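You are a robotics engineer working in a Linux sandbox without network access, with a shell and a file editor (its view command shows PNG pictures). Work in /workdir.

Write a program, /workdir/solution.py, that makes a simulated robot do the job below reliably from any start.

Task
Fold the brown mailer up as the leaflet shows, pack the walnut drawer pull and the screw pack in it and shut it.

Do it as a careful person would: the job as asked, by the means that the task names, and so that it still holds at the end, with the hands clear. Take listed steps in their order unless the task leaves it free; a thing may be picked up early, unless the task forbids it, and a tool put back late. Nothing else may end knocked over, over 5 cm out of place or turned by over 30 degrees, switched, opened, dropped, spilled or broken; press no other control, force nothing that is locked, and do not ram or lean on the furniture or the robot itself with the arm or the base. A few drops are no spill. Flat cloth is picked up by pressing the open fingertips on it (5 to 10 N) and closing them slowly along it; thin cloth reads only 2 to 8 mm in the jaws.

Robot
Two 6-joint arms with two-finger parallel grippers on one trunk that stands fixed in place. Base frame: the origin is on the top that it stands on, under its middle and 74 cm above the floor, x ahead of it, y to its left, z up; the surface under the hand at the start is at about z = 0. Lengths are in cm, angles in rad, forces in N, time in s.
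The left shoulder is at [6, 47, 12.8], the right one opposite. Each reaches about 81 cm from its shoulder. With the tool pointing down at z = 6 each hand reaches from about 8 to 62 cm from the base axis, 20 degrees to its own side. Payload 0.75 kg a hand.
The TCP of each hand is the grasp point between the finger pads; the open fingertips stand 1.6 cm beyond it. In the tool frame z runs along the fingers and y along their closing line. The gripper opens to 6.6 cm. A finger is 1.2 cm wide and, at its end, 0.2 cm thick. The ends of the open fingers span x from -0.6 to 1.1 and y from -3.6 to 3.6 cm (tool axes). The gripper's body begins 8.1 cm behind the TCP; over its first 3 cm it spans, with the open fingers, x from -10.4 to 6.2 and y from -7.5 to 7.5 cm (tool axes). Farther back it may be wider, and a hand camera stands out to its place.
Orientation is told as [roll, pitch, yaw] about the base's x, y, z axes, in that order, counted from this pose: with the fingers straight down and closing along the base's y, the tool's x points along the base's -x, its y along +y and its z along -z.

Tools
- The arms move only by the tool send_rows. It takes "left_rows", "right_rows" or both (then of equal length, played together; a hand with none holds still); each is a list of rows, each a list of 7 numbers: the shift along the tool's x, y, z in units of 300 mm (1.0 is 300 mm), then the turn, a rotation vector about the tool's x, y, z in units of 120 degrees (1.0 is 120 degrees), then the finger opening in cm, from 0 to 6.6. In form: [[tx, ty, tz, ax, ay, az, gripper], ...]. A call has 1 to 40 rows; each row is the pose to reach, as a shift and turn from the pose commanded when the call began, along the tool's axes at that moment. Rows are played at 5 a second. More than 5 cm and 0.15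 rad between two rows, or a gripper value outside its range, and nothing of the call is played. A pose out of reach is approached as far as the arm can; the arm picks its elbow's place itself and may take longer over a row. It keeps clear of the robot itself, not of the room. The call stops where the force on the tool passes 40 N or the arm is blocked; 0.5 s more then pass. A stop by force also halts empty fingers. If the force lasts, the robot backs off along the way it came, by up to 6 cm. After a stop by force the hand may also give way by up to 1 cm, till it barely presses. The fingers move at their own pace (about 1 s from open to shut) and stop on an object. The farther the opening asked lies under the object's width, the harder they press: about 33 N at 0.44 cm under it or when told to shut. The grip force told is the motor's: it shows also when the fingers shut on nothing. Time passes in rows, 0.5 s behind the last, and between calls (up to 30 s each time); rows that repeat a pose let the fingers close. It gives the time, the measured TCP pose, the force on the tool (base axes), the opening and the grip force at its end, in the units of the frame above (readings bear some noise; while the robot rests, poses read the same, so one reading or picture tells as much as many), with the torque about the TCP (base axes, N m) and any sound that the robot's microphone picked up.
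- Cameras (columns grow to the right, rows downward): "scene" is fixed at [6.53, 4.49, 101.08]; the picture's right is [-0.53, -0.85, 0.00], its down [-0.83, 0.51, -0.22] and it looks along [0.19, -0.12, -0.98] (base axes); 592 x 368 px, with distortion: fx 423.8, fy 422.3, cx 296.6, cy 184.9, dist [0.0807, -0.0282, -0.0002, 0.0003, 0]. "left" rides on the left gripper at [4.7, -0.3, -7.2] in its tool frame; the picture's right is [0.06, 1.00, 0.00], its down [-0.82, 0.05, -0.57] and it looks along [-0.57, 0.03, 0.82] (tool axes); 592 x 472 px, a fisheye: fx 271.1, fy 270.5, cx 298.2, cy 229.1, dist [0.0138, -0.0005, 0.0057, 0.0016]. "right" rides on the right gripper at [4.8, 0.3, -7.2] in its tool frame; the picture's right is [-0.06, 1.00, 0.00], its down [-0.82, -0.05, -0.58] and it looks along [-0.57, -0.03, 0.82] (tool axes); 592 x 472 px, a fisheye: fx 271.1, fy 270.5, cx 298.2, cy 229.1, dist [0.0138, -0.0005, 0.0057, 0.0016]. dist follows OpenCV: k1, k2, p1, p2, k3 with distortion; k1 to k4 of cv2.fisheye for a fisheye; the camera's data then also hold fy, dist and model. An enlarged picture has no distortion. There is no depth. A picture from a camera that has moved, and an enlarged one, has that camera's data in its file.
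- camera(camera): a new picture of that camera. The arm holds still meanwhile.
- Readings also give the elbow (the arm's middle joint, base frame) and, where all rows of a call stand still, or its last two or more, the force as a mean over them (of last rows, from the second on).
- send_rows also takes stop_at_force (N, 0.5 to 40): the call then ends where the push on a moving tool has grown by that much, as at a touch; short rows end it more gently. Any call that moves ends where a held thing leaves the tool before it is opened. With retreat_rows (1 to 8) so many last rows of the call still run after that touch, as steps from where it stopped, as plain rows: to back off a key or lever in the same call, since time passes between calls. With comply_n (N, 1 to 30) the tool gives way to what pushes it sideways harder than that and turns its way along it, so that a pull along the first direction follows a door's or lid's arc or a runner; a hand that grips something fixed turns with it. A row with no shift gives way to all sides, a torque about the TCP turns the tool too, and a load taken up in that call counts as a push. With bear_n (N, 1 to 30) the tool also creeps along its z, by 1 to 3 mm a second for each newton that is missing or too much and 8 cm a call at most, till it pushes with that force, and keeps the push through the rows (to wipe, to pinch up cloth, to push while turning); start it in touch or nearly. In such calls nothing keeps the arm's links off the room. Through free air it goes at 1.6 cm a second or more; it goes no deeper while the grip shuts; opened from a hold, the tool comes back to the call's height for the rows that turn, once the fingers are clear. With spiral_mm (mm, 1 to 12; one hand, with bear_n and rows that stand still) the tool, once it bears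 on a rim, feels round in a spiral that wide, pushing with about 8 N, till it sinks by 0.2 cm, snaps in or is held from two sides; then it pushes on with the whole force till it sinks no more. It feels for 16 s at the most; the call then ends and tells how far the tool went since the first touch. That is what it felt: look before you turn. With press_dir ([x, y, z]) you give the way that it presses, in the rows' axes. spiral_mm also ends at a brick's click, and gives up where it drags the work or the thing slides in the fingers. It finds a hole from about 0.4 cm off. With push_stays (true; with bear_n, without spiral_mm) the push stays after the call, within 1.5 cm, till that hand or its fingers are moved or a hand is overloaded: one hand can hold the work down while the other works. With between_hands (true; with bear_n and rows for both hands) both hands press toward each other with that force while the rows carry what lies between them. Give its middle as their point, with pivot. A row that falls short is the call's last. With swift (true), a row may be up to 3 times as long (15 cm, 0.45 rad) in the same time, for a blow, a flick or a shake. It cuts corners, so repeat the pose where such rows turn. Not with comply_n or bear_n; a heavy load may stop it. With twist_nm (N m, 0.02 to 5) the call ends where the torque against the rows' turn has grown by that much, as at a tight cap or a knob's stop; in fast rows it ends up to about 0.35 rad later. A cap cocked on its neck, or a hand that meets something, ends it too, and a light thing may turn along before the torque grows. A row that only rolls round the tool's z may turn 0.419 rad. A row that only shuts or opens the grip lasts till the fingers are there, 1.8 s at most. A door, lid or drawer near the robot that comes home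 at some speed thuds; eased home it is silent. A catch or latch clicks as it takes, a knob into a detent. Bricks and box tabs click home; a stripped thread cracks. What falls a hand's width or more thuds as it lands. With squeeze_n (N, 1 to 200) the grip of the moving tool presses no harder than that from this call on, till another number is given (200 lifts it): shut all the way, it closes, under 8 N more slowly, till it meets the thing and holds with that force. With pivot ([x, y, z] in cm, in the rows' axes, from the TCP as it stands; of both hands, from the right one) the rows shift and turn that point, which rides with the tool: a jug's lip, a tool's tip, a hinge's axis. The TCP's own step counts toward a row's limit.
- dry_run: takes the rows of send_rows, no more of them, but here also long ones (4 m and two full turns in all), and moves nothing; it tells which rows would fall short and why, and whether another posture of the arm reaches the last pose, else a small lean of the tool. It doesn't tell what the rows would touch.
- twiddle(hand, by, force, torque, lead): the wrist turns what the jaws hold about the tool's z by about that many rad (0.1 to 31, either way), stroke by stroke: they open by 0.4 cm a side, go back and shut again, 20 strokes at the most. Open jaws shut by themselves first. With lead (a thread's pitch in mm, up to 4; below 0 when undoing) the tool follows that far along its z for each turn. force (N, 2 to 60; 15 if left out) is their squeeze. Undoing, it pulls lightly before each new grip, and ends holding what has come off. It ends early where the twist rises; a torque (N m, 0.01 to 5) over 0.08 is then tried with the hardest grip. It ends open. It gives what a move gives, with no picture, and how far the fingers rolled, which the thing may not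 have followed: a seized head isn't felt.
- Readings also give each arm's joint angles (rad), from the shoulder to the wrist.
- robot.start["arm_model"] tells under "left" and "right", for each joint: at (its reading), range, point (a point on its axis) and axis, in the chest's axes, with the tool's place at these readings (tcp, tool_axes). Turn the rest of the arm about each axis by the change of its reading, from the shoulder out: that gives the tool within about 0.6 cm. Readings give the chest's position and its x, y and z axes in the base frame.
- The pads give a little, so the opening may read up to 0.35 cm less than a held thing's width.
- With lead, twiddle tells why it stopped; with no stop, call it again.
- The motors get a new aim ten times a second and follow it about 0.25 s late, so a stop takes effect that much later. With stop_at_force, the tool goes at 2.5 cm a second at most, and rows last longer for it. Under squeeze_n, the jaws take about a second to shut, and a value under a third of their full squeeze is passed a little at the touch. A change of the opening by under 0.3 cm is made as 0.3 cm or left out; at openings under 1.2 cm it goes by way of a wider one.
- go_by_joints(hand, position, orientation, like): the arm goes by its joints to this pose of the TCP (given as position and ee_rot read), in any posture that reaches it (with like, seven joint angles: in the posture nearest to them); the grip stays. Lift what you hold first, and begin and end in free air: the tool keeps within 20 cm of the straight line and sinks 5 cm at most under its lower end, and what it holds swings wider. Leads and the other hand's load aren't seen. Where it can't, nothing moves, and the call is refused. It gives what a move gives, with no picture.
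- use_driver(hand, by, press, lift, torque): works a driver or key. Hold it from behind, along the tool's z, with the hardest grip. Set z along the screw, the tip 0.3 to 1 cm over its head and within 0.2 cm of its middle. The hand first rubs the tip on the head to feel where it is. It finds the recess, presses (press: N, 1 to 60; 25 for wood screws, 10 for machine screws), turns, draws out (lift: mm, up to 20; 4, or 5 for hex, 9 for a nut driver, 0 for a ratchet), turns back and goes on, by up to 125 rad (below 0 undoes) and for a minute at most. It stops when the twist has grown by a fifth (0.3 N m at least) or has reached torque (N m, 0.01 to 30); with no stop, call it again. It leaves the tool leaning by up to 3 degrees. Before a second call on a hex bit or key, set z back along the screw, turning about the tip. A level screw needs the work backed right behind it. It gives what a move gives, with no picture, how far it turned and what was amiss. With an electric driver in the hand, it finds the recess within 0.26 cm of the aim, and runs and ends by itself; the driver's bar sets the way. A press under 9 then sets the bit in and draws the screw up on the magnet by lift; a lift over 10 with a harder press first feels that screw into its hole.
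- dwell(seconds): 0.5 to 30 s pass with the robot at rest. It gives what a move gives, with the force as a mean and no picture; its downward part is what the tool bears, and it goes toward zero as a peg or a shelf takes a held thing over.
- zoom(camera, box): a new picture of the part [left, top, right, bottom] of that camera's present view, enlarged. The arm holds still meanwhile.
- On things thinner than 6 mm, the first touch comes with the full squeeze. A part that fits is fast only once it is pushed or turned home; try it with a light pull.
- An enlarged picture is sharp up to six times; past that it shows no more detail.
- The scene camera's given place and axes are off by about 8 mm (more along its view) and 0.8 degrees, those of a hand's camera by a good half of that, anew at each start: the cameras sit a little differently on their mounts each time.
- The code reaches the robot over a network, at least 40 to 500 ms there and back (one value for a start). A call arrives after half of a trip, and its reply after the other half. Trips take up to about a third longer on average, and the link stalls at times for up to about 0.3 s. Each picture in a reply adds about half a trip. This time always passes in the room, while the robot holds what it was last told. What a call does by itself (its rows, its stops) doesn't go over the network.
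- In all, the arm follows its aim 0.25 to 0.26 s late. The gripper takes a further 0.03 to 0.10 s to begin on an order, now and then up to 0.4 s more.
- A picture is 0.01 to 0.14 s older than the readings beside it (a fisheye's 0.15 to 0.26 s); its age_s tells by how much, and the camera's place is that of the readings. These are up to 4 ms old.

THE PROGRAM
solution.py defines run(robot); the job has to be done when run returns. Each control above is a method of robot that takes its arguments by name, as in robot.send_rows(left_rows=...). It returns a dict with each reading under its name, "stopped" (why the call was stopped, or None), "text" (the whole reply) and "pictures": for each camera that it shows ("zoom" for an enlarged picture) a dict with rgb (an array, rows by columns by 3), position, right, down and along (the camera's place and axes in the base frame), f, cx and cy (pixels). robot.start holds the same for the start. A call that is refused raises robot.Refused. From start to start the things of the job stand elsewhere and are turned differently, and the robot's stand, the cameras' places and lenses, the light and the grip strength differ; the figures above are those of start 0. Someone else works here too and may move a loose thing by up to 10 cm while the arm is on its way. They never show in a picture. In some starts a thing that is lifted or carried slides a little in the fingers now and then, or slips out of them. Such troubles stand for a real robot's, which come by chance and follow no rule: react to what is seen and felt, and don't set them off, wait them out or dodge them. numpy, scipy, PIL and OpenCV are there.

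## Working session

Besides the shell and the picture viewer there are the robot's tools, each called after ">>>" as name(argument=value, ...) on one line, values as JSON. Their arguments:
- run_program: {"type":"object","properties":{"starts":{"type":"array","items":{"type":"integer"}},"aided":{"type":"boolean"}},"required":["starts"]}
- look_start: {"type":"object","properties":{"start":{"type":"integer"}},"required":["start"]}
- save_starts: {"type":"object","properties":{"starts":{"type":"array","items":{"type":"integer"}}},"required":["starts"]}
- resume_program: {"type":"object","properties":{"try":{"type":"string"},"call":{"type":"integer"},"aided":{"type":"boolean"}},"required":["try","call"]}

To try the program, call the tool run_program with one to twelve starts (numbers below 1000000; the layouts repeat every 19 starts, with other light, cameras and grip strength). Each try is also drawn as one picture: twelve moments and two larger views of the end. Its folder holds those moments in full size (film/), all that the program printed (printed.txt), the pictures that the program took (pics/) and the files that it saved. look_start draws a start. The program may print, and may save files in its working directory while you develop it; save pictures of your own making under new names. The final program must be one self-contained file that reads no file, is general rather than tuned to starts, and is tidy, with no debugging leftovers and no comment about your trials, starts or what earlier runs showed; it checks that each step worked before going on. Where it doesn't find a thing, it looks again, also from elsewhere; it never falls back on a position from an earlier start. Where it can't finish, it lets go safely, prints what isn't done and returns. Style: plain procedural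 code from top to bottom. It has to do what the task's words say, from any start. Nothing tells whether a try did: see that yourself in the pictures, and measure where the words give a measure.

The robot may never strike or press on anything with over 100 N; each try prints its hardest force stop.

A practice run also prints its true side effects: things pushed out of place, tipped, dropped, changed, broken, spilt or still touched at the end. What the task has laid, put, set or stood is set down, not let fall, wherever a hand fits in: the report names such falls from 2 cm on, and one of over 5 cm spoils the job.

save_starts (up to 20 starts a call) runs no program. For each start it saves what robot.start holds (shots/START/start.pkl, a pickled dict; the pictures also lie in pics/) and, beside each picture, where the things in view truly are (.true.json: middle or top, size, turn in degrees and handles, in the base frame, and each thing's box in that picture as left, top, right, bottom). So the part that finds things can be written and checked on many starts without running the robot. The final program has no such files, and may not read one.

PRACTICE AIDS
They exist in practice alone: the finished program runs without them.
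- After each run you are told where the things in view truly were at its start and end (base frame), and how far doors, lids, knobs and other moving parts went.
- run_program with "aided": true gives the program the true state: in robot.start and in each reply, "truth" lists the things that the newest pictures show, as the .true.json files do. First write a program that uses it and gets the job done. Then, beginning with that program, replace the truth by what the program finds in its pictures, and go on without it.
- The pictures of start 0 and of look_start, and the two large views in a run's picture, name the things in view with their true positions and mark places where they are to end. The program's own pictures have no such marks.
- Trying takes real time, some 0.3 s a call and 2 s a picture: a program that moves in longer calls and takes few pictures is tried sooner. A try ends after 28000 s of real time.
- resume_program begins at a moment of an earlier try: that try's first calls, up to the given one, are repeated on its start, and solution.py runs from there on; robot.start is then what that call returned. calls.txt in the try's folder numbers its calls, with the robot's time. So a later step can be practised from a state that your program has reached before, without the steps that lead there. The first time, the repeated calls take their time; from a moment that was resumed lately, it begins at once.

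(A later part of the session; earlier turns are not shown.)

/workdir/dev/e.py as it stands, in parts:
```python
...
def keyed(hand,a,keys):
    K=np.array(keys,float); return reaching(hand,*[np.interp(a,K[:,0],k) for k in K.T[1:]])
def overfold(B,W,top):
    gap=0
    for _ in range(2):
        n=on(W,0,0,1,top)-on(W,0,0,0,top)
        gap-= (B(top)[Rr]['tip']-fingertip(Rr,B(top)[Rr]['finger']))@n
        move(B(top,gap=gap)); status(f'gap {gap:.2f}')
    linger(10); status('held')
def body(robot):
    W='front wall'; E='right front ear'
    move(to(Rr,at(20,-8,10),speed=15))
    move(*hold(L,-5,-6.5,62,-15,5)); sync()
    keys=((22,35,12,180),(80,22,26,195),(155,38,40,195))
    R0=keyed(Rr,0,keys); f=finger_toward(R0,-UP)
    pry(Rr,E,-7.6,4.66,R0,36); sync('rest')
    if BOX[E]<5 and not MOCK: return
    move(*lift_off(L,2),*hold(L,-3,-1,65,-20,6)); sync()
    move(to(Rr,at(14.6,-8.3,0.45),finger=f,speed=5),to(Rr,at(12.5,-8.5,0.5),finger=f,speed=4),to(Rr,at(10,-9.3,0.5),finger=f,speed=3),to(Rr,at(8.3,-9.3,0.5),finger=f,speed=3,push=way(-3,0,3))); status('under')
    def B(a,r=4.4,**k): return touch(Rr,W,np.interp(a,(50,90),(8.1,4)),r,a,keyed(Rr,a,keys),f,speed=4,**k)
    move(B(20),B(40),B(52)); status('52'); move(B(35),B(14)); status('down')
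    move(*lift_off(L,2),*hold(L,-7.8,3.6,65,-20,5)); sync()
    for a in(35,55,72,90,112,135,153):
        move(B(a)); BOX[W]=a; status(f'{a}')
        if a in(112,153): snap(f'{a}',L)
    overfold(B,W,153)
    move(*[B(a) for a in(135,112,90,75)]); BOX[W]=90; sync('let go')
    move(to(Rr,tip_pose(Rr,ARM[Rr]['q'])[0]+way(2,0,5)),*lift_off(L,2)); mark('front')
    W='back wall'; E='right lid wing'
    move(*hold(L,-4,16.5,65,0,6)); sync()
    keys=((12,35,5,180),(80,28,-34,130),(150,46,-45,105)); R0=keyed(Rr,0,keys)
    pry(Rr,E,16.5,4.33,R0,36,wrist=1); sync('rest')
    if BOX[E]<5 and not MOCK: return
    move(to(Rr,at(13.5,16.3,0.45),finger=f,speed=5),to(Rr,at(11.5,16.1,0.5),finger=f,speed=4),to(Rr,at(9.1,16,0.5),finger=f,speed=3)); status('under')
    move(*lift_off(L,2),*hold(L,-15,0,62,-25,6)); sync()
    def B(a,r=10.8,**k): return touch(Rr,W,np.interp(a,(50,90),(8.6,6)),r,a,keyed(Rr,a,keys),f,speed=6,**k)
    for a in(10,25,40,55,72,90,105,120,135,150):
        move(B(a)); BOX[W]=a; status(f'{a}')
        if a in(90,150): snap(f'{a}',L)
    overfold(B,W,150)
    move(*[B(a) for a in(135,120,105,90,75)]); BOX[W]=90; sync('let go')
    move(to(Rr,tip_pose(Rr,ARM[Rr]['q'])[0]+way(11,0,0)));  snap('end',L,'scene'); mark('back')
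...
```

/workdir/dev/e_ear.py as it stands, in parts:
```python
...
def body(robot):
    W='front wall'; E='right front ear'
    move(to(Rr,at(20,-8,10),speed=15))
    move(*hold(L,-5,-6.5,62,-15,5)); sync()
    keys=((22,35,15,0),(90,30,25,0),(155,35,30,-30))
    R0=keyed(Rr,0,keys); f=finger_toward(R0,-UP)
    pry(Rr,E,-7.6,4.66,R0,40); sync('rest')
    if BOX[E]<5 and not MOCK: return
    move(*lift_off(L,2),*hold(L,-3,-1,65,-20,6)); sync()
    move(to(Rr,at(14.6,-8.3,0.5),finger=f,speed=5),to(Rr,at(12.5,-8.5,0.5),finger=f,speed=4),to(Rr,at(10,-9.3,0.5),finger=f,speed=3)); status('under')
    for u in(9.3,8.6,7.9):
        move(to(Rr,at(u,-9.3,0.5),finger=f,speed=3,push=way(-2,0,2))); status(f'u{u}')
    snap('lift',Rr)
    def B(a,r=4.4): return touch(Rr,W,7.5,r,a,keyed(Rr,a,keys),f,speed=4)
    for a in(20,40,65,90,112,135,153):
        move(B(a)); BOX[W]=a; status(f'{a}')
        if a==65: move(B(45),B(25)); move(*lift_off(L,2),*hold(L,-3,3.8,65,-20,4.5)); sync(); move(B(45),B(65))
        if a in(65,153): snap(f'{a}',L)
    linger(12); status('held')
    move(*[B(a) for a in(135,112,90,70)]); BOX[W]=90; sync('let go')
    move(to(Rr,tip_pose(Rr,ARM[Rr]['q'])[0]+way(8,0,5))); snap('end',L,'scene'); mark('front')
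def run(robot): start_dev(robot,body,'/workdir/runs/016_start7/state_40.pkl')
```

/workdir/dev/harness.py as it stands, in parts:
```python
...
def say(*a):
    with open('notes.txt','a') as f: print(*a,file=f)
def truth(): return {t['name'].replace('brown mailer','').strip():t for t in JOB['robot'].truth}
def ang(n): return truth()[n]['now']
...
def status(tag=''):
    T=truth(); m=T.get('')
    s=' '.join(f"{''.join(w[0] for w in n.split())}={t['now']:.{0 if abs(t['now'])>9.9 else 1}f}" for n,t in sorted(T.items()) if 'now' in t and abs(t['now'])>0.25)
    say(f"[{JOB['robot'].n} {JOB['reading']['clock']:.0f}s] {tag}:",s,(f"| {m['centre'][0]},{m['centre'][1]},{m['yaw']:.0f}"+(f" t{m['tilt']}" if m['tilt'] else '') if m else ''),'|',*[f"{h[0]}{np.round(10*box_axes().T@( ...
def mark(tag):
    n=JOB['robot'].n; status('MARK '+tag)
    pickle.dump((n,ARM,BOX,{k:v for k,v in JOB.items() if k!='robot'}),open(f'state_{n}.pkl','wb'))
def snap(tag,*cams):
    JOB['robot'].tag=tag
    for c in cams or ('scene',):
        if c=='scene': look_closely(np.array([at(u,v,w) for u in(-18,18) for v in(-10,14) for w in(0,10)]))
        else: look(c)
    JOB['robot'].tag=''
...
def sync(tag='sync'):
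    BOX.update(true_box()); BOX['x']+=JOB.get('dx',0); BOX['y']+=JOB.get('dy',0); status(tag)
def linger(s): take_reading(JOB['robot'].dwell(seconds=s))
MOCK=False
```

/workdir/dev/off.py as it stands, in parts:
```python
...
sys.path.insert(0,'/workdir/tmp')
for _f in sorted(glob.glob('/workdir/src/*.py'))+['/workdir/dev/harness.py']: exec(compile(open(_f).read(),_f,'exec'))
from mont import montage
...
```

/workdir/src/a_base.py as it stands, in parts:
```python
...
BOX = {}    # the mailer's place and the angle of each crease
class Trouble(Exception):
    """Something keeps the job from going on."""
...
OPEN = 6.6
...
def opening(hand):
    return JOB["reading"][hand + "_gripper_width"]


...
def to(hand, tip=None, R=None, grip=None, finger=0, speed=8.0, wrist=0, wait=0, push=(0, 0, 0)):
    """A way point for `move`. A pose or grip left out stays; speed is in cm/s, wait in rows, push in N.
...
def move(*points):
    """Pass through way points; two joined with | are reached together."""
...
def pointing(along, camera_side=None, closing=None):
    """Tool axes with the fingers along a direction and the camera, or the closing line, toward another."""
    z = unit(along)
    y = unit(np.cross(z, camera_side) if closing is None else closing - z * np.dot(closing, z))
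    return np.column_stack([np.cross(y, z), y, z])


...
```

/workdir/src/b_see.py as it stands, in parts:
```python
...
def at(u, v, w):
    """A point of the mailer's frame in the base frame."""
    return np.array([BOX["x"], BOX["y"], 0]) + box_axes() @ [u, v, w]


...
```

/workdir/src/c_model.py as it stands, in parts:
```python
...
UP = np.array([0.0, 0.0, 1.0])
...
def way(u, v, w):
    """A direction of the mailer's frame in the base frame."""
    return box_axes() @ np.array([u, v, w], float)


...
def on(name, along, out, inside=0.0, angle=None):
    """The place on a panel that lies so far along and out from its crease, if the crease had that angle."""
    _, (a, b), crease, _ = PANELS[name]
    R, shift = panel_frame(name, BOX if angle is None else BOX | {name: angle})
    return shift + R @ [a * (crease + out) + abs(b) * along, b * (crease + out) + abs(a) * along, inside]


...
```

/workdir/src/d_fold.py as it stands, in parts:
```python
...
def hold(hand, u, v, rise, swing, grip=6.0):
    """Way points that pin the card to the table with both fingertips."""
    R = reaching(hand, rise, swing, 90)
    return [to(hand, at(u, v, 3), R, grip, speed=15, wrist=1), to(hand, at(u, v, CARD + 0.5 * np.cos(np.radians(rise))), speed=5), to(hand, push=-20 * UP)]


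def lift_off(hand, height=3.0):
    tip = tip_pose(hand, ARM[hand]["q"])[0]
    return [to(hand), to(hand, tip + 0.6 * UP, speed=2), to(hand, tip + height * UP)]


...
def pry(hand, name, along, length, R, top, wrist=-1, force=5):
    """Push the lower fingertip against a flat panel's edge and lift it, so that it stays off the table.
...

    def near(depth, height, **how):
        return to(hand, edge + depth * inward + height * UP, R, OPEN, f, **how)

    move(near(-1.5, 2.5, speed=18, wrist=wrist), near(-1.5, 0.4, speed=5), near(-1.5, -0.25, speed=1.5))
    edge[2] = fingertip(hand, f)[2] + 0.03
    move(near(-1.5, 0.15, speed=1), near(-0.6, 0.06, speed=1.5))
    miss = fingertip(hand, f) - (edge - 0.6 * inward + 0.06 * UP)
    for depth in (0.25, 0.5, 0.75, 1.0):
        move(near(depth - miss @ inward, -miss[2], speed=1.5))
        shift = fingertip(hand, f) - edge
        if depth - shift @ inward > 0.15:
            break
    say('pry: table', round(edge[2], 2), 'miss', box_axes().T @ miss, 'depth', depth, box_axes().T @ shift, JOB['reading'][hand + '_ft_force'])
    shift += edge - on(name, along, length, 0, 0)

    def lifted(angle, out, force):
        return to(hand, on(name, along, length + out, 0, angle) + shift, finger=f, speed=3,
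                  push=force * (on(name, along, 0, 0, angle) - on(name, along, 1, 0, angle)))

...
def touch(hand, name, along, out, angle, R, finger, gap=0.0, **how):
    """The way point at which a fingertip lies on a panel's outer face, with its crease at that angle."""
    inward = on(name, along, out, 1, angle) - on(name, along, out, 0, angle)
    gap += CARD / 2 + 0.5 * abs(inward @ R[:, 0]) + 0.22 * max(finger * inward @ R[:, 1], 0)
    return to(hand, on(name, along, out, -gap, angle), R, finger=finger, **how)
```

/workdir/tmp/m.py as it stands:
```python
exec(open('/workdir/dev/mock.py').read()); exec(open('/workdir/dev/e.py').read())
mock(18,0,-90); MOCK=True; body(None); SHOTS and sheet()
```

```bash
cd /workdir; python3 - <<'EOF'
s=open('src/d_fold.py').read()
s=s.replace("for depth in (0.25, 0.5, 0.75, 1.0):","for depth in np.arange(0.1, 1.1, 0.16):").replace("if depth - shift @ inward > 0.15:","if depth - shift @ inward > 0.1:")
open('src/d_fold.py','w').write(s)
s=open('dev/e.py').read()
a=s.index("    pry(Rr,E,-7.6"); b=s.index("    overfold(B,W,153)")
s=s[:a]+'''    pry(Rr,E,-7.6,4.66,R0,40); sync('rest')
    if BOX[E]<5 and not MOCK: return
    move(*lift_off(L,2),*hold(L,-1,0.9,65,-20,6)); sync()
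    move(to(Rr,at(14.6,-8.3,0.45),finger=f,speed=5),to(Rr,at(12.5,-8.5,0.5),finger=f,speed=4),to(Rr,at(10,-9.3,0.5),finger=f,speed=3),to(Rr,at(8.3,-9.3,0.5),finger=f,speed=3,push=way(-3,0,3))); status('under')
    def B(a,r=4.4,**k): return touch(Rr,W,np.interp(a,(50,90),(8.1,5)),r,a,keyed(Rr,a,keys),f,speed=4,**k)
    move(B(20),B(40),B(60)); check(W,60); move(B(80),B(100,wait=10)); check(W,100); move(B(80),B(60),B(35)); sync('down')
    keys=((50,22,36,180),(90,22,32,195),(155,38,40,195)); R1=keyed(Rr,50,keys)
    def ear(a,out=3.5,**k): return to(Rr,on(E,-7.6,out,0.5,a),finger=f,**k)
    move(to(Rr,on(E,-9,6,-1,0),finger=f),ear(30,5.8),ear(25),ear(-10,speed=3,wait=3)); status('ear'); snap('ear',Rr)
    move(ear(15),ear(15,6),to(Rr,on(W,13,7,0),R1,finger=f)); sync('ear')
    move(*lift_off(L,2),*hold(L,-1,3.7,65,-20,4.6)); sync()
    move(B(BOX[W]-12,6.5),B(BOX[W]-12))
    for a in(60,75,90,112,135,153):
        move(B(a)); check(W,a)
        if a in(153,): snap(f'{a}',L)
'''+s[b:]
s=s.replace("BOX[W]=a; status(f'{a}')","check(W,a)").replace("R0,36,wrist=1","R0,40,wrist=1")
open('dev/e.py','w').write(s)
open('dev/harness.py','a').write('''
def check(name,a,tol=25):
    BOX[name]=a; status(f'{a}')
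    if not MOCK and name in truth() and abs(ang(name)-a)>tol: snap('bad','left','right','scene'); raise Trouble('off')
''')
EOF
python3 tmp/m.py | cut -c1-150 | grep '=\|ear\|^60\|^75' ; ./mk dev/e.py
```

```text
up: 14.8s [-0.6  0.4  1. ] [ 0.3 -0.4  1.4] rq5=0.06 |
60: 1.6s [-0.5  0.7  1.1] [ 0.7 -0.7  1.4]  | l.fin-/f-0.0 r.fin-/fw-0.2 r.fin-/rfe-0.4
100: 3.2s [-0.5  0.7  1.1] [ 0.9 -0.7  1.3] hands=2.34 | l.fin-/f-0.0 r.fin-/fw-0.0
ear: 5.2s [-0.5  0.7  1.1] [ 0.2 -0.5  1.5] hands=2.95 | l.fin-/f-0.0 r.fin-/rfe-0.4
60: 8.0s [-0.5  0.7  1.2] [ 1.1 -0.9  1.2] hands=3.60 |
75: 0.6s [-0.5  0.7  1.2] [ 1.  -0.9  1.3]  |
112: 0.6s [-0.5  0.7  1.2] [ 1.  -0.7  1.2] hands=3.43 |
135: 0.6s [-0.5  0.7  1.2] [ 1.2 -0.6  1.1] hands=2.24 |
153: 0.6s [-0.5  0.7  1.2] [ 1.3 -0.5  0.9] hands=1.99 | r.fin-/fw-0.0
gap -0.00: 0.2s [-0.5  0.7  1.2] [ 1.3 -0.5  0.9] hands=1.99 | r.fin-/fw-0.0
gap -0.00: 0.2s [-0.5  0.7  1.2] [ 1.3 -0.5  0.9] hands=1.99 | r.fin-/fw-0.0
held: 0.0s [-0.5  0.7  1.2] [ 1.3 -0.5  0.9] hands=1.99 | r.fin-/fw-0.0
front: 4.4s [-0.5  0.7  1.1] [ 1.2 -0.8  1. ] hands=2.15 |
up: 11.2s [-0.4  0.7  1. ] [ 1.6  0.7 -0.6] rq5=0.09 |
```

>>> resume_program(try="016_start7", call=40, aided=true)

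```text
start 7: the program ran to its end; ended at 145 s after 46 calls; force stops 0; side effects: order box lid is still touched; picture: runs/027_start7/film.png
truly, at the start (base frame, cm): brown mailer middle [22.4, 2.1, 0.2], turned -79.0 degrees; walnut drawer pull middle [21.8, -26.9, 1.3], turned -45.0 degrees; brown mailer inside top [22.8, 2.2, 0.3], turned -79.0 degrees; screw pack middle [35.0, -23.5, 1.1], turned -108.0 degrees; brown mailer lid middle [37.6, 4.9, 0.2], turned to -0.0 degrees (shut 90.0, open 0.0); brown mailer back wall middle [30.1, 3.5, 0.2], turned to -0.0 degrees (shut 90.0, open 0.0); brown mailer right lid wing middle [39.5, -5.0, 0.2], turned to 0.0 degrees (shut 90.0, open 0.0); brown mailer right back ear middle [32.0, -7.5, 0.2], turned to 0.0 degrees (shut 90.0, open 0.0); brown mailer tuck flap middle [44.7, 6.3, 0.2], turned to -0.0 degrees (shut 90.0, open 0.0); brown mailer left lid wing middle [35.8, 14.9, 0.2], turned to 0.0 degrees (shut 90.0, open 0.0); brown mailer left back ear middle [27.9, 14.5, 0.2], turned to 0.0 degrees (shut 90.0, open 0.0); brown mailer right outer wall middle [24.6, -9.7, 0.2], turned to -0.0 degrees (shut 90.0, open 0.0); brown mailer right wall top middle [25.2, -12.7, 0.2], turned to -0.0 degrees (shut 90.0, open 0.0); brown mailer left outer wall middle [20.2, 13.9, 0.2], turned to -0.0 degrees (shut 90.0, open 0.0); brown mailer right inner wall middle [25.7, -15.5, 0.2], turned to 0.0 degrees (shut 90.0, open 0.0); mailer leaflet middle [61.2, 6.6, 13.3], turned -93.0 degrees
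truly, at the end (base frame, cm): brown mailer middle [17.7, 0.1, 0.2], turned -90.0 degrees; walnut drawer pull middle [21.8, -26.9, 1.3], turned -45.0 degrees; brown mailer inside top [18.1, 0.1, 0.3], turned -90.0 degrees; screw pack middle [34.9, -23.7, 1.1], turned -108.0 degrees; brown mailer lid middle [33.1, 0.0, 0.1], turned to -0.0 degrees (shut 90.0, open 0.0); brown mailer left lid wing middle [33.2, 10.1, 0.2], turned to 0.2 degrees (shut 90.0, open 0.0); brown mailer right lid wing middle [33.1, -10.1, 0.2], turned to 0.0 degrees (shut 90.0, open 0.0); brown mailer tuck flap middle [40.4, 0.0, 0.2], turned to 0.3 degrees (shut 90.0, open 0.0); brown mailer back wall middle [25.5, 0.0, 0.2], turned to -0.0 degrees (shut 90.0, open 0.0); brown mailer left back ear middle [25.4, 11.3, 0.2], turned to 0.1 degrees (shut 90.0, open 0.0); brown mailer right back ear middle [25.3, -11.2, 0.2], turned to 0.0 degrees (shut 90.0, open 0.0); brown mailer right outer wall middle [17.6, -11.9, 0.2], turned to 0.0 degrees (shut 90.0, open 0.0); brown mailer left outer wall middle [17.7, 12.1, 0.2], turned to 0.0 degrees (shut 90.0, open 0.0); brown mailer right wall top middle [17.6, -14.9, 0.2], turned to 0.5 degrees (shut 90.0, open 0.0); brown mailer right inner wall middle [17.6, -17.8, 0.2], turned to -0.0 degrees (shut 90.0, open 0.0); brown mailer left wall top middle [17.7, 15.1, 0.2], turned to 0.0 degrees (shut 90.0, open 0.0)
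truly, parts that move: brown mailer lid turns from 90 (shut) to 0 (open) degrees: -0 at the start, -0 to 0.1 on the way, -0 at the end; brown mailer back wall turns from 90 (shut) to 0 (open) degrees: -0 at the start, -0 to 0.1 on the way, -0 at the end; brown mailer right lid wing turns from 90 (shut) to 0 (open) degrees: 0 at the start, 0 to 0 on the way, 0 at the end; brown mailer right back ear turns from 90 (shut) to 0 (open) degrees: 0 at the start, 0 to 0.1 on the way, 0 at the end; brown mailer tuck flap turns from 90 (shut) to 0 (open) degrees: -0 at the start, -0 to 0.3 on the way, 0.3 at the end; brown mailer left lid wing turns from 90 (shut) to 0 (open) degrees: 0 at the start, 0 to 0.2 on the way, 0.2 at the end; brown mailer left back ear turns from 90 (shut) to 0 (open) degrees: 0 at the start, 0 to 0.1 on the way, 0.1 at the end; brown mailer right outer wall turns from 90 (shut) to 0 (open) degrees: -0 at the start, -0 to -0 on the way, 0 at the end
```

```bash
cd /workdir; ./see 3 500
```

```text
runs/027_start7
[42 51s] sync:  | 17.6,0.0,-90 | l[0 0 0] r[ 1  0 -1]
pry: table 0.27 miss [ 0.11 -0.06 -0.05] depth 0.26 [-0.11  0.02 -0.03] [0.7, -9.4, 8.7]
[49 66s] up: rfe=32 | 17.6,0.0,-90 | l[-1  0  0] r[ 3 -1 -4]
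[50 68s] rest: rfe=10 | 17.6,0.0,-90 | l[-1  0  0] r[-2  0  2]
[51 72s] sync: rfe=10 | 17.6,0.0,-90 | l[-1  1  0] r[0 0 1]
[52 76s] under: fw=7.2 rfe=29 | 17.6,0.0,-90 | l[-2  1 -1] r[ 1 -2 -3]
[53 78s] 60: fw=46 rfe=20 | 17.6,0.0,-90 | l[-2  1  0] r[  7  -7 -11]
[54 82s] 100: fw=86 rfe=13 | 17.6,0.0,-90 | l[-2  1  0] r[  0 -13  -4]
[55 84s] down: fw=46 rfe=13 | 17.6,0.0,-90 | l[-2  1  0] r[0 0 1]
[56 88s] ear: fw=39 rfe=-4.4 | 17.6,0.0,-90 | l[-2  1  0] r[-1  1  1]
[58 91s] ear: fw=38 rfe=3.1 | 17.6,0.0,-90 | l[-2  1  0] r[0 0 0]
[59 95s] sync: fw=38 rfe=3.1 | 17.6,0.0,-90 | l[-1  0 -1] r[0 0 0]
[61 99s] 60: fw=58 rfe=3.5 | 17.6,0.0,-90 | l[-1  0  0] r[ 0 -3 -2]
[62 100s] 75: fw=70 rfe=3.5 | 17.6,0.0,-90 | l[-1  0  0] r[ 1 -6 -3]
[63 101s] 90: fw=80 rfe=3.5 | 17.6,0.0,-90 | l[-1  0  0] r[ 1 -9 -3]
[64 102s] 112: fw=98 rfe=3.5 | 17.6,0.0,-90 | l[-1  0  0] r[ -2 -13   0]
[65 104s] 135: fw=123 rfe=1.8 rwt=0.5 | 17.6,0.0,-90 | l[-1  0  0] r[ -4 -12   1]
[66 105s] 153: fw=138 lfe=-5.4 rfe=-5.1 rwt=0.5 | 17.6,0.0,-90 | l[-1  0  0] r[ -4 -13   5]
[68 106s] gap -1.02: fw=145 lfe=-21 rfe=-21 rwt=0.5 | 17.6,0.0,-90 | l[-1  0  0] r[ -7 -16  10]
[69 107s] gap -1.59: fw=149 lfe=-32 rfe=-32 rwt=0.5 | 17.6,0.0,-90 | l[-1  0  0] r[ -9 -18  13]
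[70 118s] held: fw=153 lfe=-52 rfe=-47 rwt=0.5 | 17.7,0.0,-90 | l[-1  0 -1] r[ -9 -16  10]
[71 121s] let go: fw=91 lfe=-28 rfe=-25 rwt=0.5 | 17.7,0.0,-90 | l[-1  0 -1] r[-1  0  1]
[72 123s] MARK front: fw=91 lfe=-28 rfe=-25 rwt=0.5 | 17.7,0.0,-90 | l[-1  1  0] r[0 0 0]
[73 127s] sync: fw=91 rfe=-25 rwt=0.5 | 17.7,0.1,-90 | l[-1  0 -1] r[0 0 0]
pry: table 0.68 miss [ 0.05 -0.11  0.03] depth 1.06 [-1.12 -0.1  -0.11] [-4.2, -4.0, 1.3]
[85 144s] up: rwt=0.5 tf=0.3 | 17.7,0.1,-90 | l[-1  0 -1] r[-10 -17  -5]
[86 145s] rest: rwt=0.5 tf=0.3 | 17.7,0.1,-90 | l[-1  0 -1] r[0 0 0]
```

```bash
cd /workdir; cat > src/e_pack.py <<'EOF'
# ---------------------------------------------------------------- the goods

GOODS = {"screw pack": (6.2, 3.6, 2.2), "walnut drawer pull": (11.6, 2.2, 2.6)}


def from_above(heading):
    """Tool axes straight down, with the camera toward that heading."""
    return pointing(-UP, [np.cos(heading), np.sin(heading), 0])


def pick_up(hand, name, place, heading):
    """Take a thing by its sides and lift it. False if the fingers came up empty."""
    _, width, height = GOODS[name]
    tip, R = np.r_[place, height - 1.5], from_above(heading)
    move(to(hand, tip + 5 * UP, R, OPEN, speed=18, wrist=1), to(hand, tip, speed=6, wait=1),
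         to(hand, grip=width + 0.3), to(hand, grip=0, wait=2), to(hand, tip + 6 * UP))
    return abs(opening(hand) - width) < 0.6


def set_down(hand, name, place, heading):
    _, width, height = GOODS[name]
    tip = np.r_[place, height - 1.45]
    move(to(hand, tip + 6 * UP, from_above(heading), speed=14), to(hand, tip + UP), to(hand, tip, speed=2.5),
         to(hand, grip=width + 1.5, wait=2), to(hand, tip + 5 * UP))


EOF
python3 - <<'EOF'
s=open('dev/e.py').read()
s=s.replace("    move(to(Rr,at(20,-8,10),speed=15))\n","""    move(to(Rr,at(20,-8,10),speed=15))
    for n,p,h,g,gh in(('screw pack',(35.3,-23.4),72,(39,-39),45),('walnut drawer pull',(22.1,-26.8),-45,(32,-45),0)):
        say(pick_up(Rr,n,p,np.radians(h)),opening(Rr)); set_down(Rr,n,g,np.radians(gh)); status('parked')
    mark('parked')
""")
s=s.replace("""    for _ in range(2):
        n=""","""    for _ in range(1):
        n=""").replace("    linger(10); status('held')\n","""    for t in(5,10,30,30):
        linger(t); status(f'held {t}'); move(*[B(a) for a in(125,110,90,70)]); status('free'); move(*[B(a) for a in(90,110,125)],B(top,gap=gap))
""")
s=s.replace("for a in(60,75,90,112,135,153)","for a in(60,75,90,112,138)").replace("overfold(B,W,153)","overfold(B,W,138)")
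s=s.replace("for a in(10,25,40,55,72,90,105,120,135,150)","for a in(10,25,40,55,72,90,105,120,138)").replace("overfold(B,W,150)","overfold(B,W,138)").replace("a in(90,150)","a in(90,138)").replace("a in(153,)","a in(138,)")
open('dev/e.py','w').write(s)
EOF
python3 tmp/m.py | cut -c1-150 | grep 'parked' ; ./mk dev/e.py
```

```text
parked: 14.4s [0.  1.6 0.3] [0.  1.  2.6]  |Traceback (most recent call last):
  File "/workdir/tmp/m.py", line 2, in <module>
    mock(18,0,-90); MOCK=True; body(None); SHOTS and sheet()
                               ~~~~^^^^^^
  File "<string>", line 16, in body
  File "/workdir/src/e_pack.py", line 23, in set_down
    move(to(hand, tip + 6 * UP, from_above(heading), speed=14), to(hand, tip + UP), to(hand, tip, speed=2.5),
    ~~~~^^^^^^^^^^^^^^^^^^^^^^^^^^^^^^^^^^^^^^^^^^^^^^^^^^^^^^^^^^^^^^^^^^^^^^^^^^^^^^^^^^^^^^^^^^^^^^^^^^^^^
         to(hand, grip=width + 1.5, wait=2), to(hand, tip + 5 * UP))
         ^^^^^^^^^^^^^^^^^^^^^^^^^^^^^^^^^^^^^^^^^^^^^^^^^^^^^^^^^^^
  File "/workdir/src/a_base.py", line 253, in move
    legs = {h: leg(h, {k: track[-1] for k, track in tracks.items()}, goal) for h, goal in point.items()}
               ~~~^^^^^^^^^^^^^^^^^^^^^^^^^^^^^^^^^^^^^^^^^^^^^^^^^^^^^^^^
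  File "/workdir/src/a_base.py", line 241, in leg
    raise Trouble(f"the {hand} arm cannot follow its path")
Trouble: the right arm cannot follow its path
```

>>> resume_program(try="016_start7", call=40, aided=true)

```text
start 7: the program ran to its end; ended at 78 s after 6 calls; force stops 0; side effects: order pull is still touched; picture: runs/028_start7/film.png
truly, at the start (base frame, cm): brown mailer middle [22.4, 2.1, 0.2], turned -79.0 degrees; walnut drawer pull middle [21.8, -26.9, 1.3], turned -45.0 degrees; brown mailer inside top [22.8, 2.2, 0.3], turned -79.0 degrees; screw pack middle [35.0, -23.5, 1.1], turned -108.0 degrees; brown mailer lid middle [37.6, 4.9, 0.2], turned to -0.0 degrees (shut 90.0, open 0.0); brown mailer back wall middle [30.1, 3.5, 0.2], turned to -0.0 degrees (shut 90.0, open 0.0); brown mailer right lid wing middle [39.5, -5.0, 0.2], turned to 0.0 degrees (shut 90.0, open 0.0); brown mailer right back ear middle [32.0, -7.5, 0.2], turned to 0.0 degrees (shut 90.0, open 0.0); brown mailer tuck flap middle [44.7, 6.3, 0.2], turned to -0.0 degrees (shut 90.0, open 0.0); brown mailer left lid wing middle [35.8, 14.9, 0.2], turned to 0.0 degrees (shut 90.0, open 0.0); brown mailer left back ear middle [27.9, 14.5, 0.2], turned to 0.0 degrees (shut 90.0, open 0.0); brown mailer right outer wall middle [24.6, -9.7, 0.2], turned to -0.0 degrees (shut 90.0, open 0.0); brown mailer right wall top middle [25.2, -12.7, 0.2], turned to -0.0 degrees (shut 90.0, open 0.0); brown mailer left outer wall middle [20.2, 13.9, 0.2], turned to -0.0 degrees (shut 90.0, open 0.0); brown mailer right inner wall middle [25.7, -15.5, 0.2], turned to 0.0 degrees (shut 90.0, open 0.0); mailer leaflet middle [61.2, 6.6, 13.3], turned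 -93.0 degrees
truly, at the end (base frame, cm): brown mailer middle [17.6, 0.0, 0.2], turned -90.0 degrees; walnut drawer pull middle [21.7, -27.0, 7.4], turned -45.0 degrees; brown mailer inside top [18.0, 0.0, 0.3], turned -90.0 degrees; screw pack middle [38.6, -39.0, 1.1], turned -135.0 degrees; brown mailer left outer wall middle [17.7, 12.0, 0.2], turned to 0.0 degrees (shut 90.0, open 0.0); brown mailer left back ear middle [25.3, 11.2, 0.2], turned to 0.1 degrees (shut 90.0, open 0.0); brown mailer left wall top middle [17.7, 15.0, 0.2], turned to 0.0 degrees (shut 90.0, open 0.0); brown mailer left inner wall middle [17.7, 17.9, 0.2], turned to 0.0 degrees (shut 90.0, open 0.0); brown mailer back wall middle [25.5, 0.0, 0.2], turned to 0.0 degrees (shut 90.0, open 0.0); brown mailer left front ear middle [10.0, 11.3, 0.2], turned to 0.0 degrees (shut 90.0, open 0.0); brown mailer right inner wall middle [17.6, -17.9, 0.2], turned to -0.0 degrees (shut 90.0, open 0.0); brown mailer left lid wing middle [33.2, 10.1, 0.2], turned to 0.1 degrees (shut 90.0, open 0.0); brown mailer front wall middle [9.9, 0.1, 0.2], turned to 0.2 degrees (shut 90.0, open 0.0); brown mailer right wall top middle [17.6, -15.0, 0.2], turned to 0.0 degrees (shut 90.0, open 0.0); brown mailer lid middle [33.1, -0.1, 0.2], turned to -0.0 degrees (shut 90.0, open 0.0); brown mailer right outer wall middle [17.6, -12.0, 0.2], turned to 0.0 degrees (shut 90.0, open 0.0)
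truly, parts that move: brown mailer lid turns from 90 (shut) to 0 (open) degrees: -0 at the start, -0 to -0 on the way, -0 at the end; brown mailer back wall turns from 90 (shut) to 0 (open) degrees: -0 at the start, -0 to -0 on the way, 0 at the end; brown mailer right lid wing turns from 90 (shut) to 0 (open) degrees: 0 at the start, 0 to 0 on the way, 0 at the end; brown mailer right back ear turns from 90 (shut) to 0 (open) degrees: 0 at the start, 0 to 0 on the way, 0 at the end; brown mailer tuck flap turns from 90 (shut) to 0 (open) degrees: -0 at the start, -0 to -0 on the way, -0 at the end; brown mailer left lid wing turns from 90 (shut) to 0 (open) degrees: 0 at the start, 0 to 0.1 on the way, 0.1 at the end; brown mailer left back ear turns from 90 (shut) to 0 (open) degrees: 0 at the start, 0 to 0.1 on the way, 0.1 at the end; brown mailer right outer wall turns from 90 (shut) to 0 (open) degrees: -0 at the start, -0 to -0 on the way, 0 at the end
```

```bash
cd /workdir; ./see 3 500
```

```text
runs/028_start7
True 3.5
[44 64s] parked:  | 17.6,0.0,-90 | l[2 0 4] r[ 1  0 -1]
True 2.09
Traceback (most recent call last):
  File "solution.py", line 798, in start_dev
    body(spy)
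    ~~~~^^^^^
  File "solution.py", line 832, in body
    say(pick_up(Rr,n,p,np.radians(h)),opening(Rr)); set_down(Rr,n,g,np.radians(gh)); status('parked')
                                                    ~~~~~~~~^^^^^^^^^^^^^^^^^^^^^^^
  File "solution.py", line 754, in set_down
    move(to(hand, tip + 6 * UP, from_above(heading), speed=14), to(hand, tip + UP), to(hand, tip, speed=2.5),
    ~~~~^^^^^^^^^^^^^^^^^^^^^^^^^^^^^^^^^^^^^^^^^^^^^^^^^^^^^^^^^^^^^^^^^^^^^^^^^^^^^^^^^^^^^^^^^^^^^^^^^^^^^
  File "solution.py", line 253, in move
    legs = {h: leg(h, {k: track[-1] for k, track in tracks.items()}, goal) for h, goal in point.items()}
               ~~~^^^^^^^^^^^^^^^^^^^^^^^^^^^^^^^^^^^^^^^^^^^^^^^^^^^^^^^^
  File "solution.py", line 241, in leg
    raise Trouble(f"the {hand} arm cannot follow its path")
<run_path>.Trouble: the right arm cannot follow its path
```

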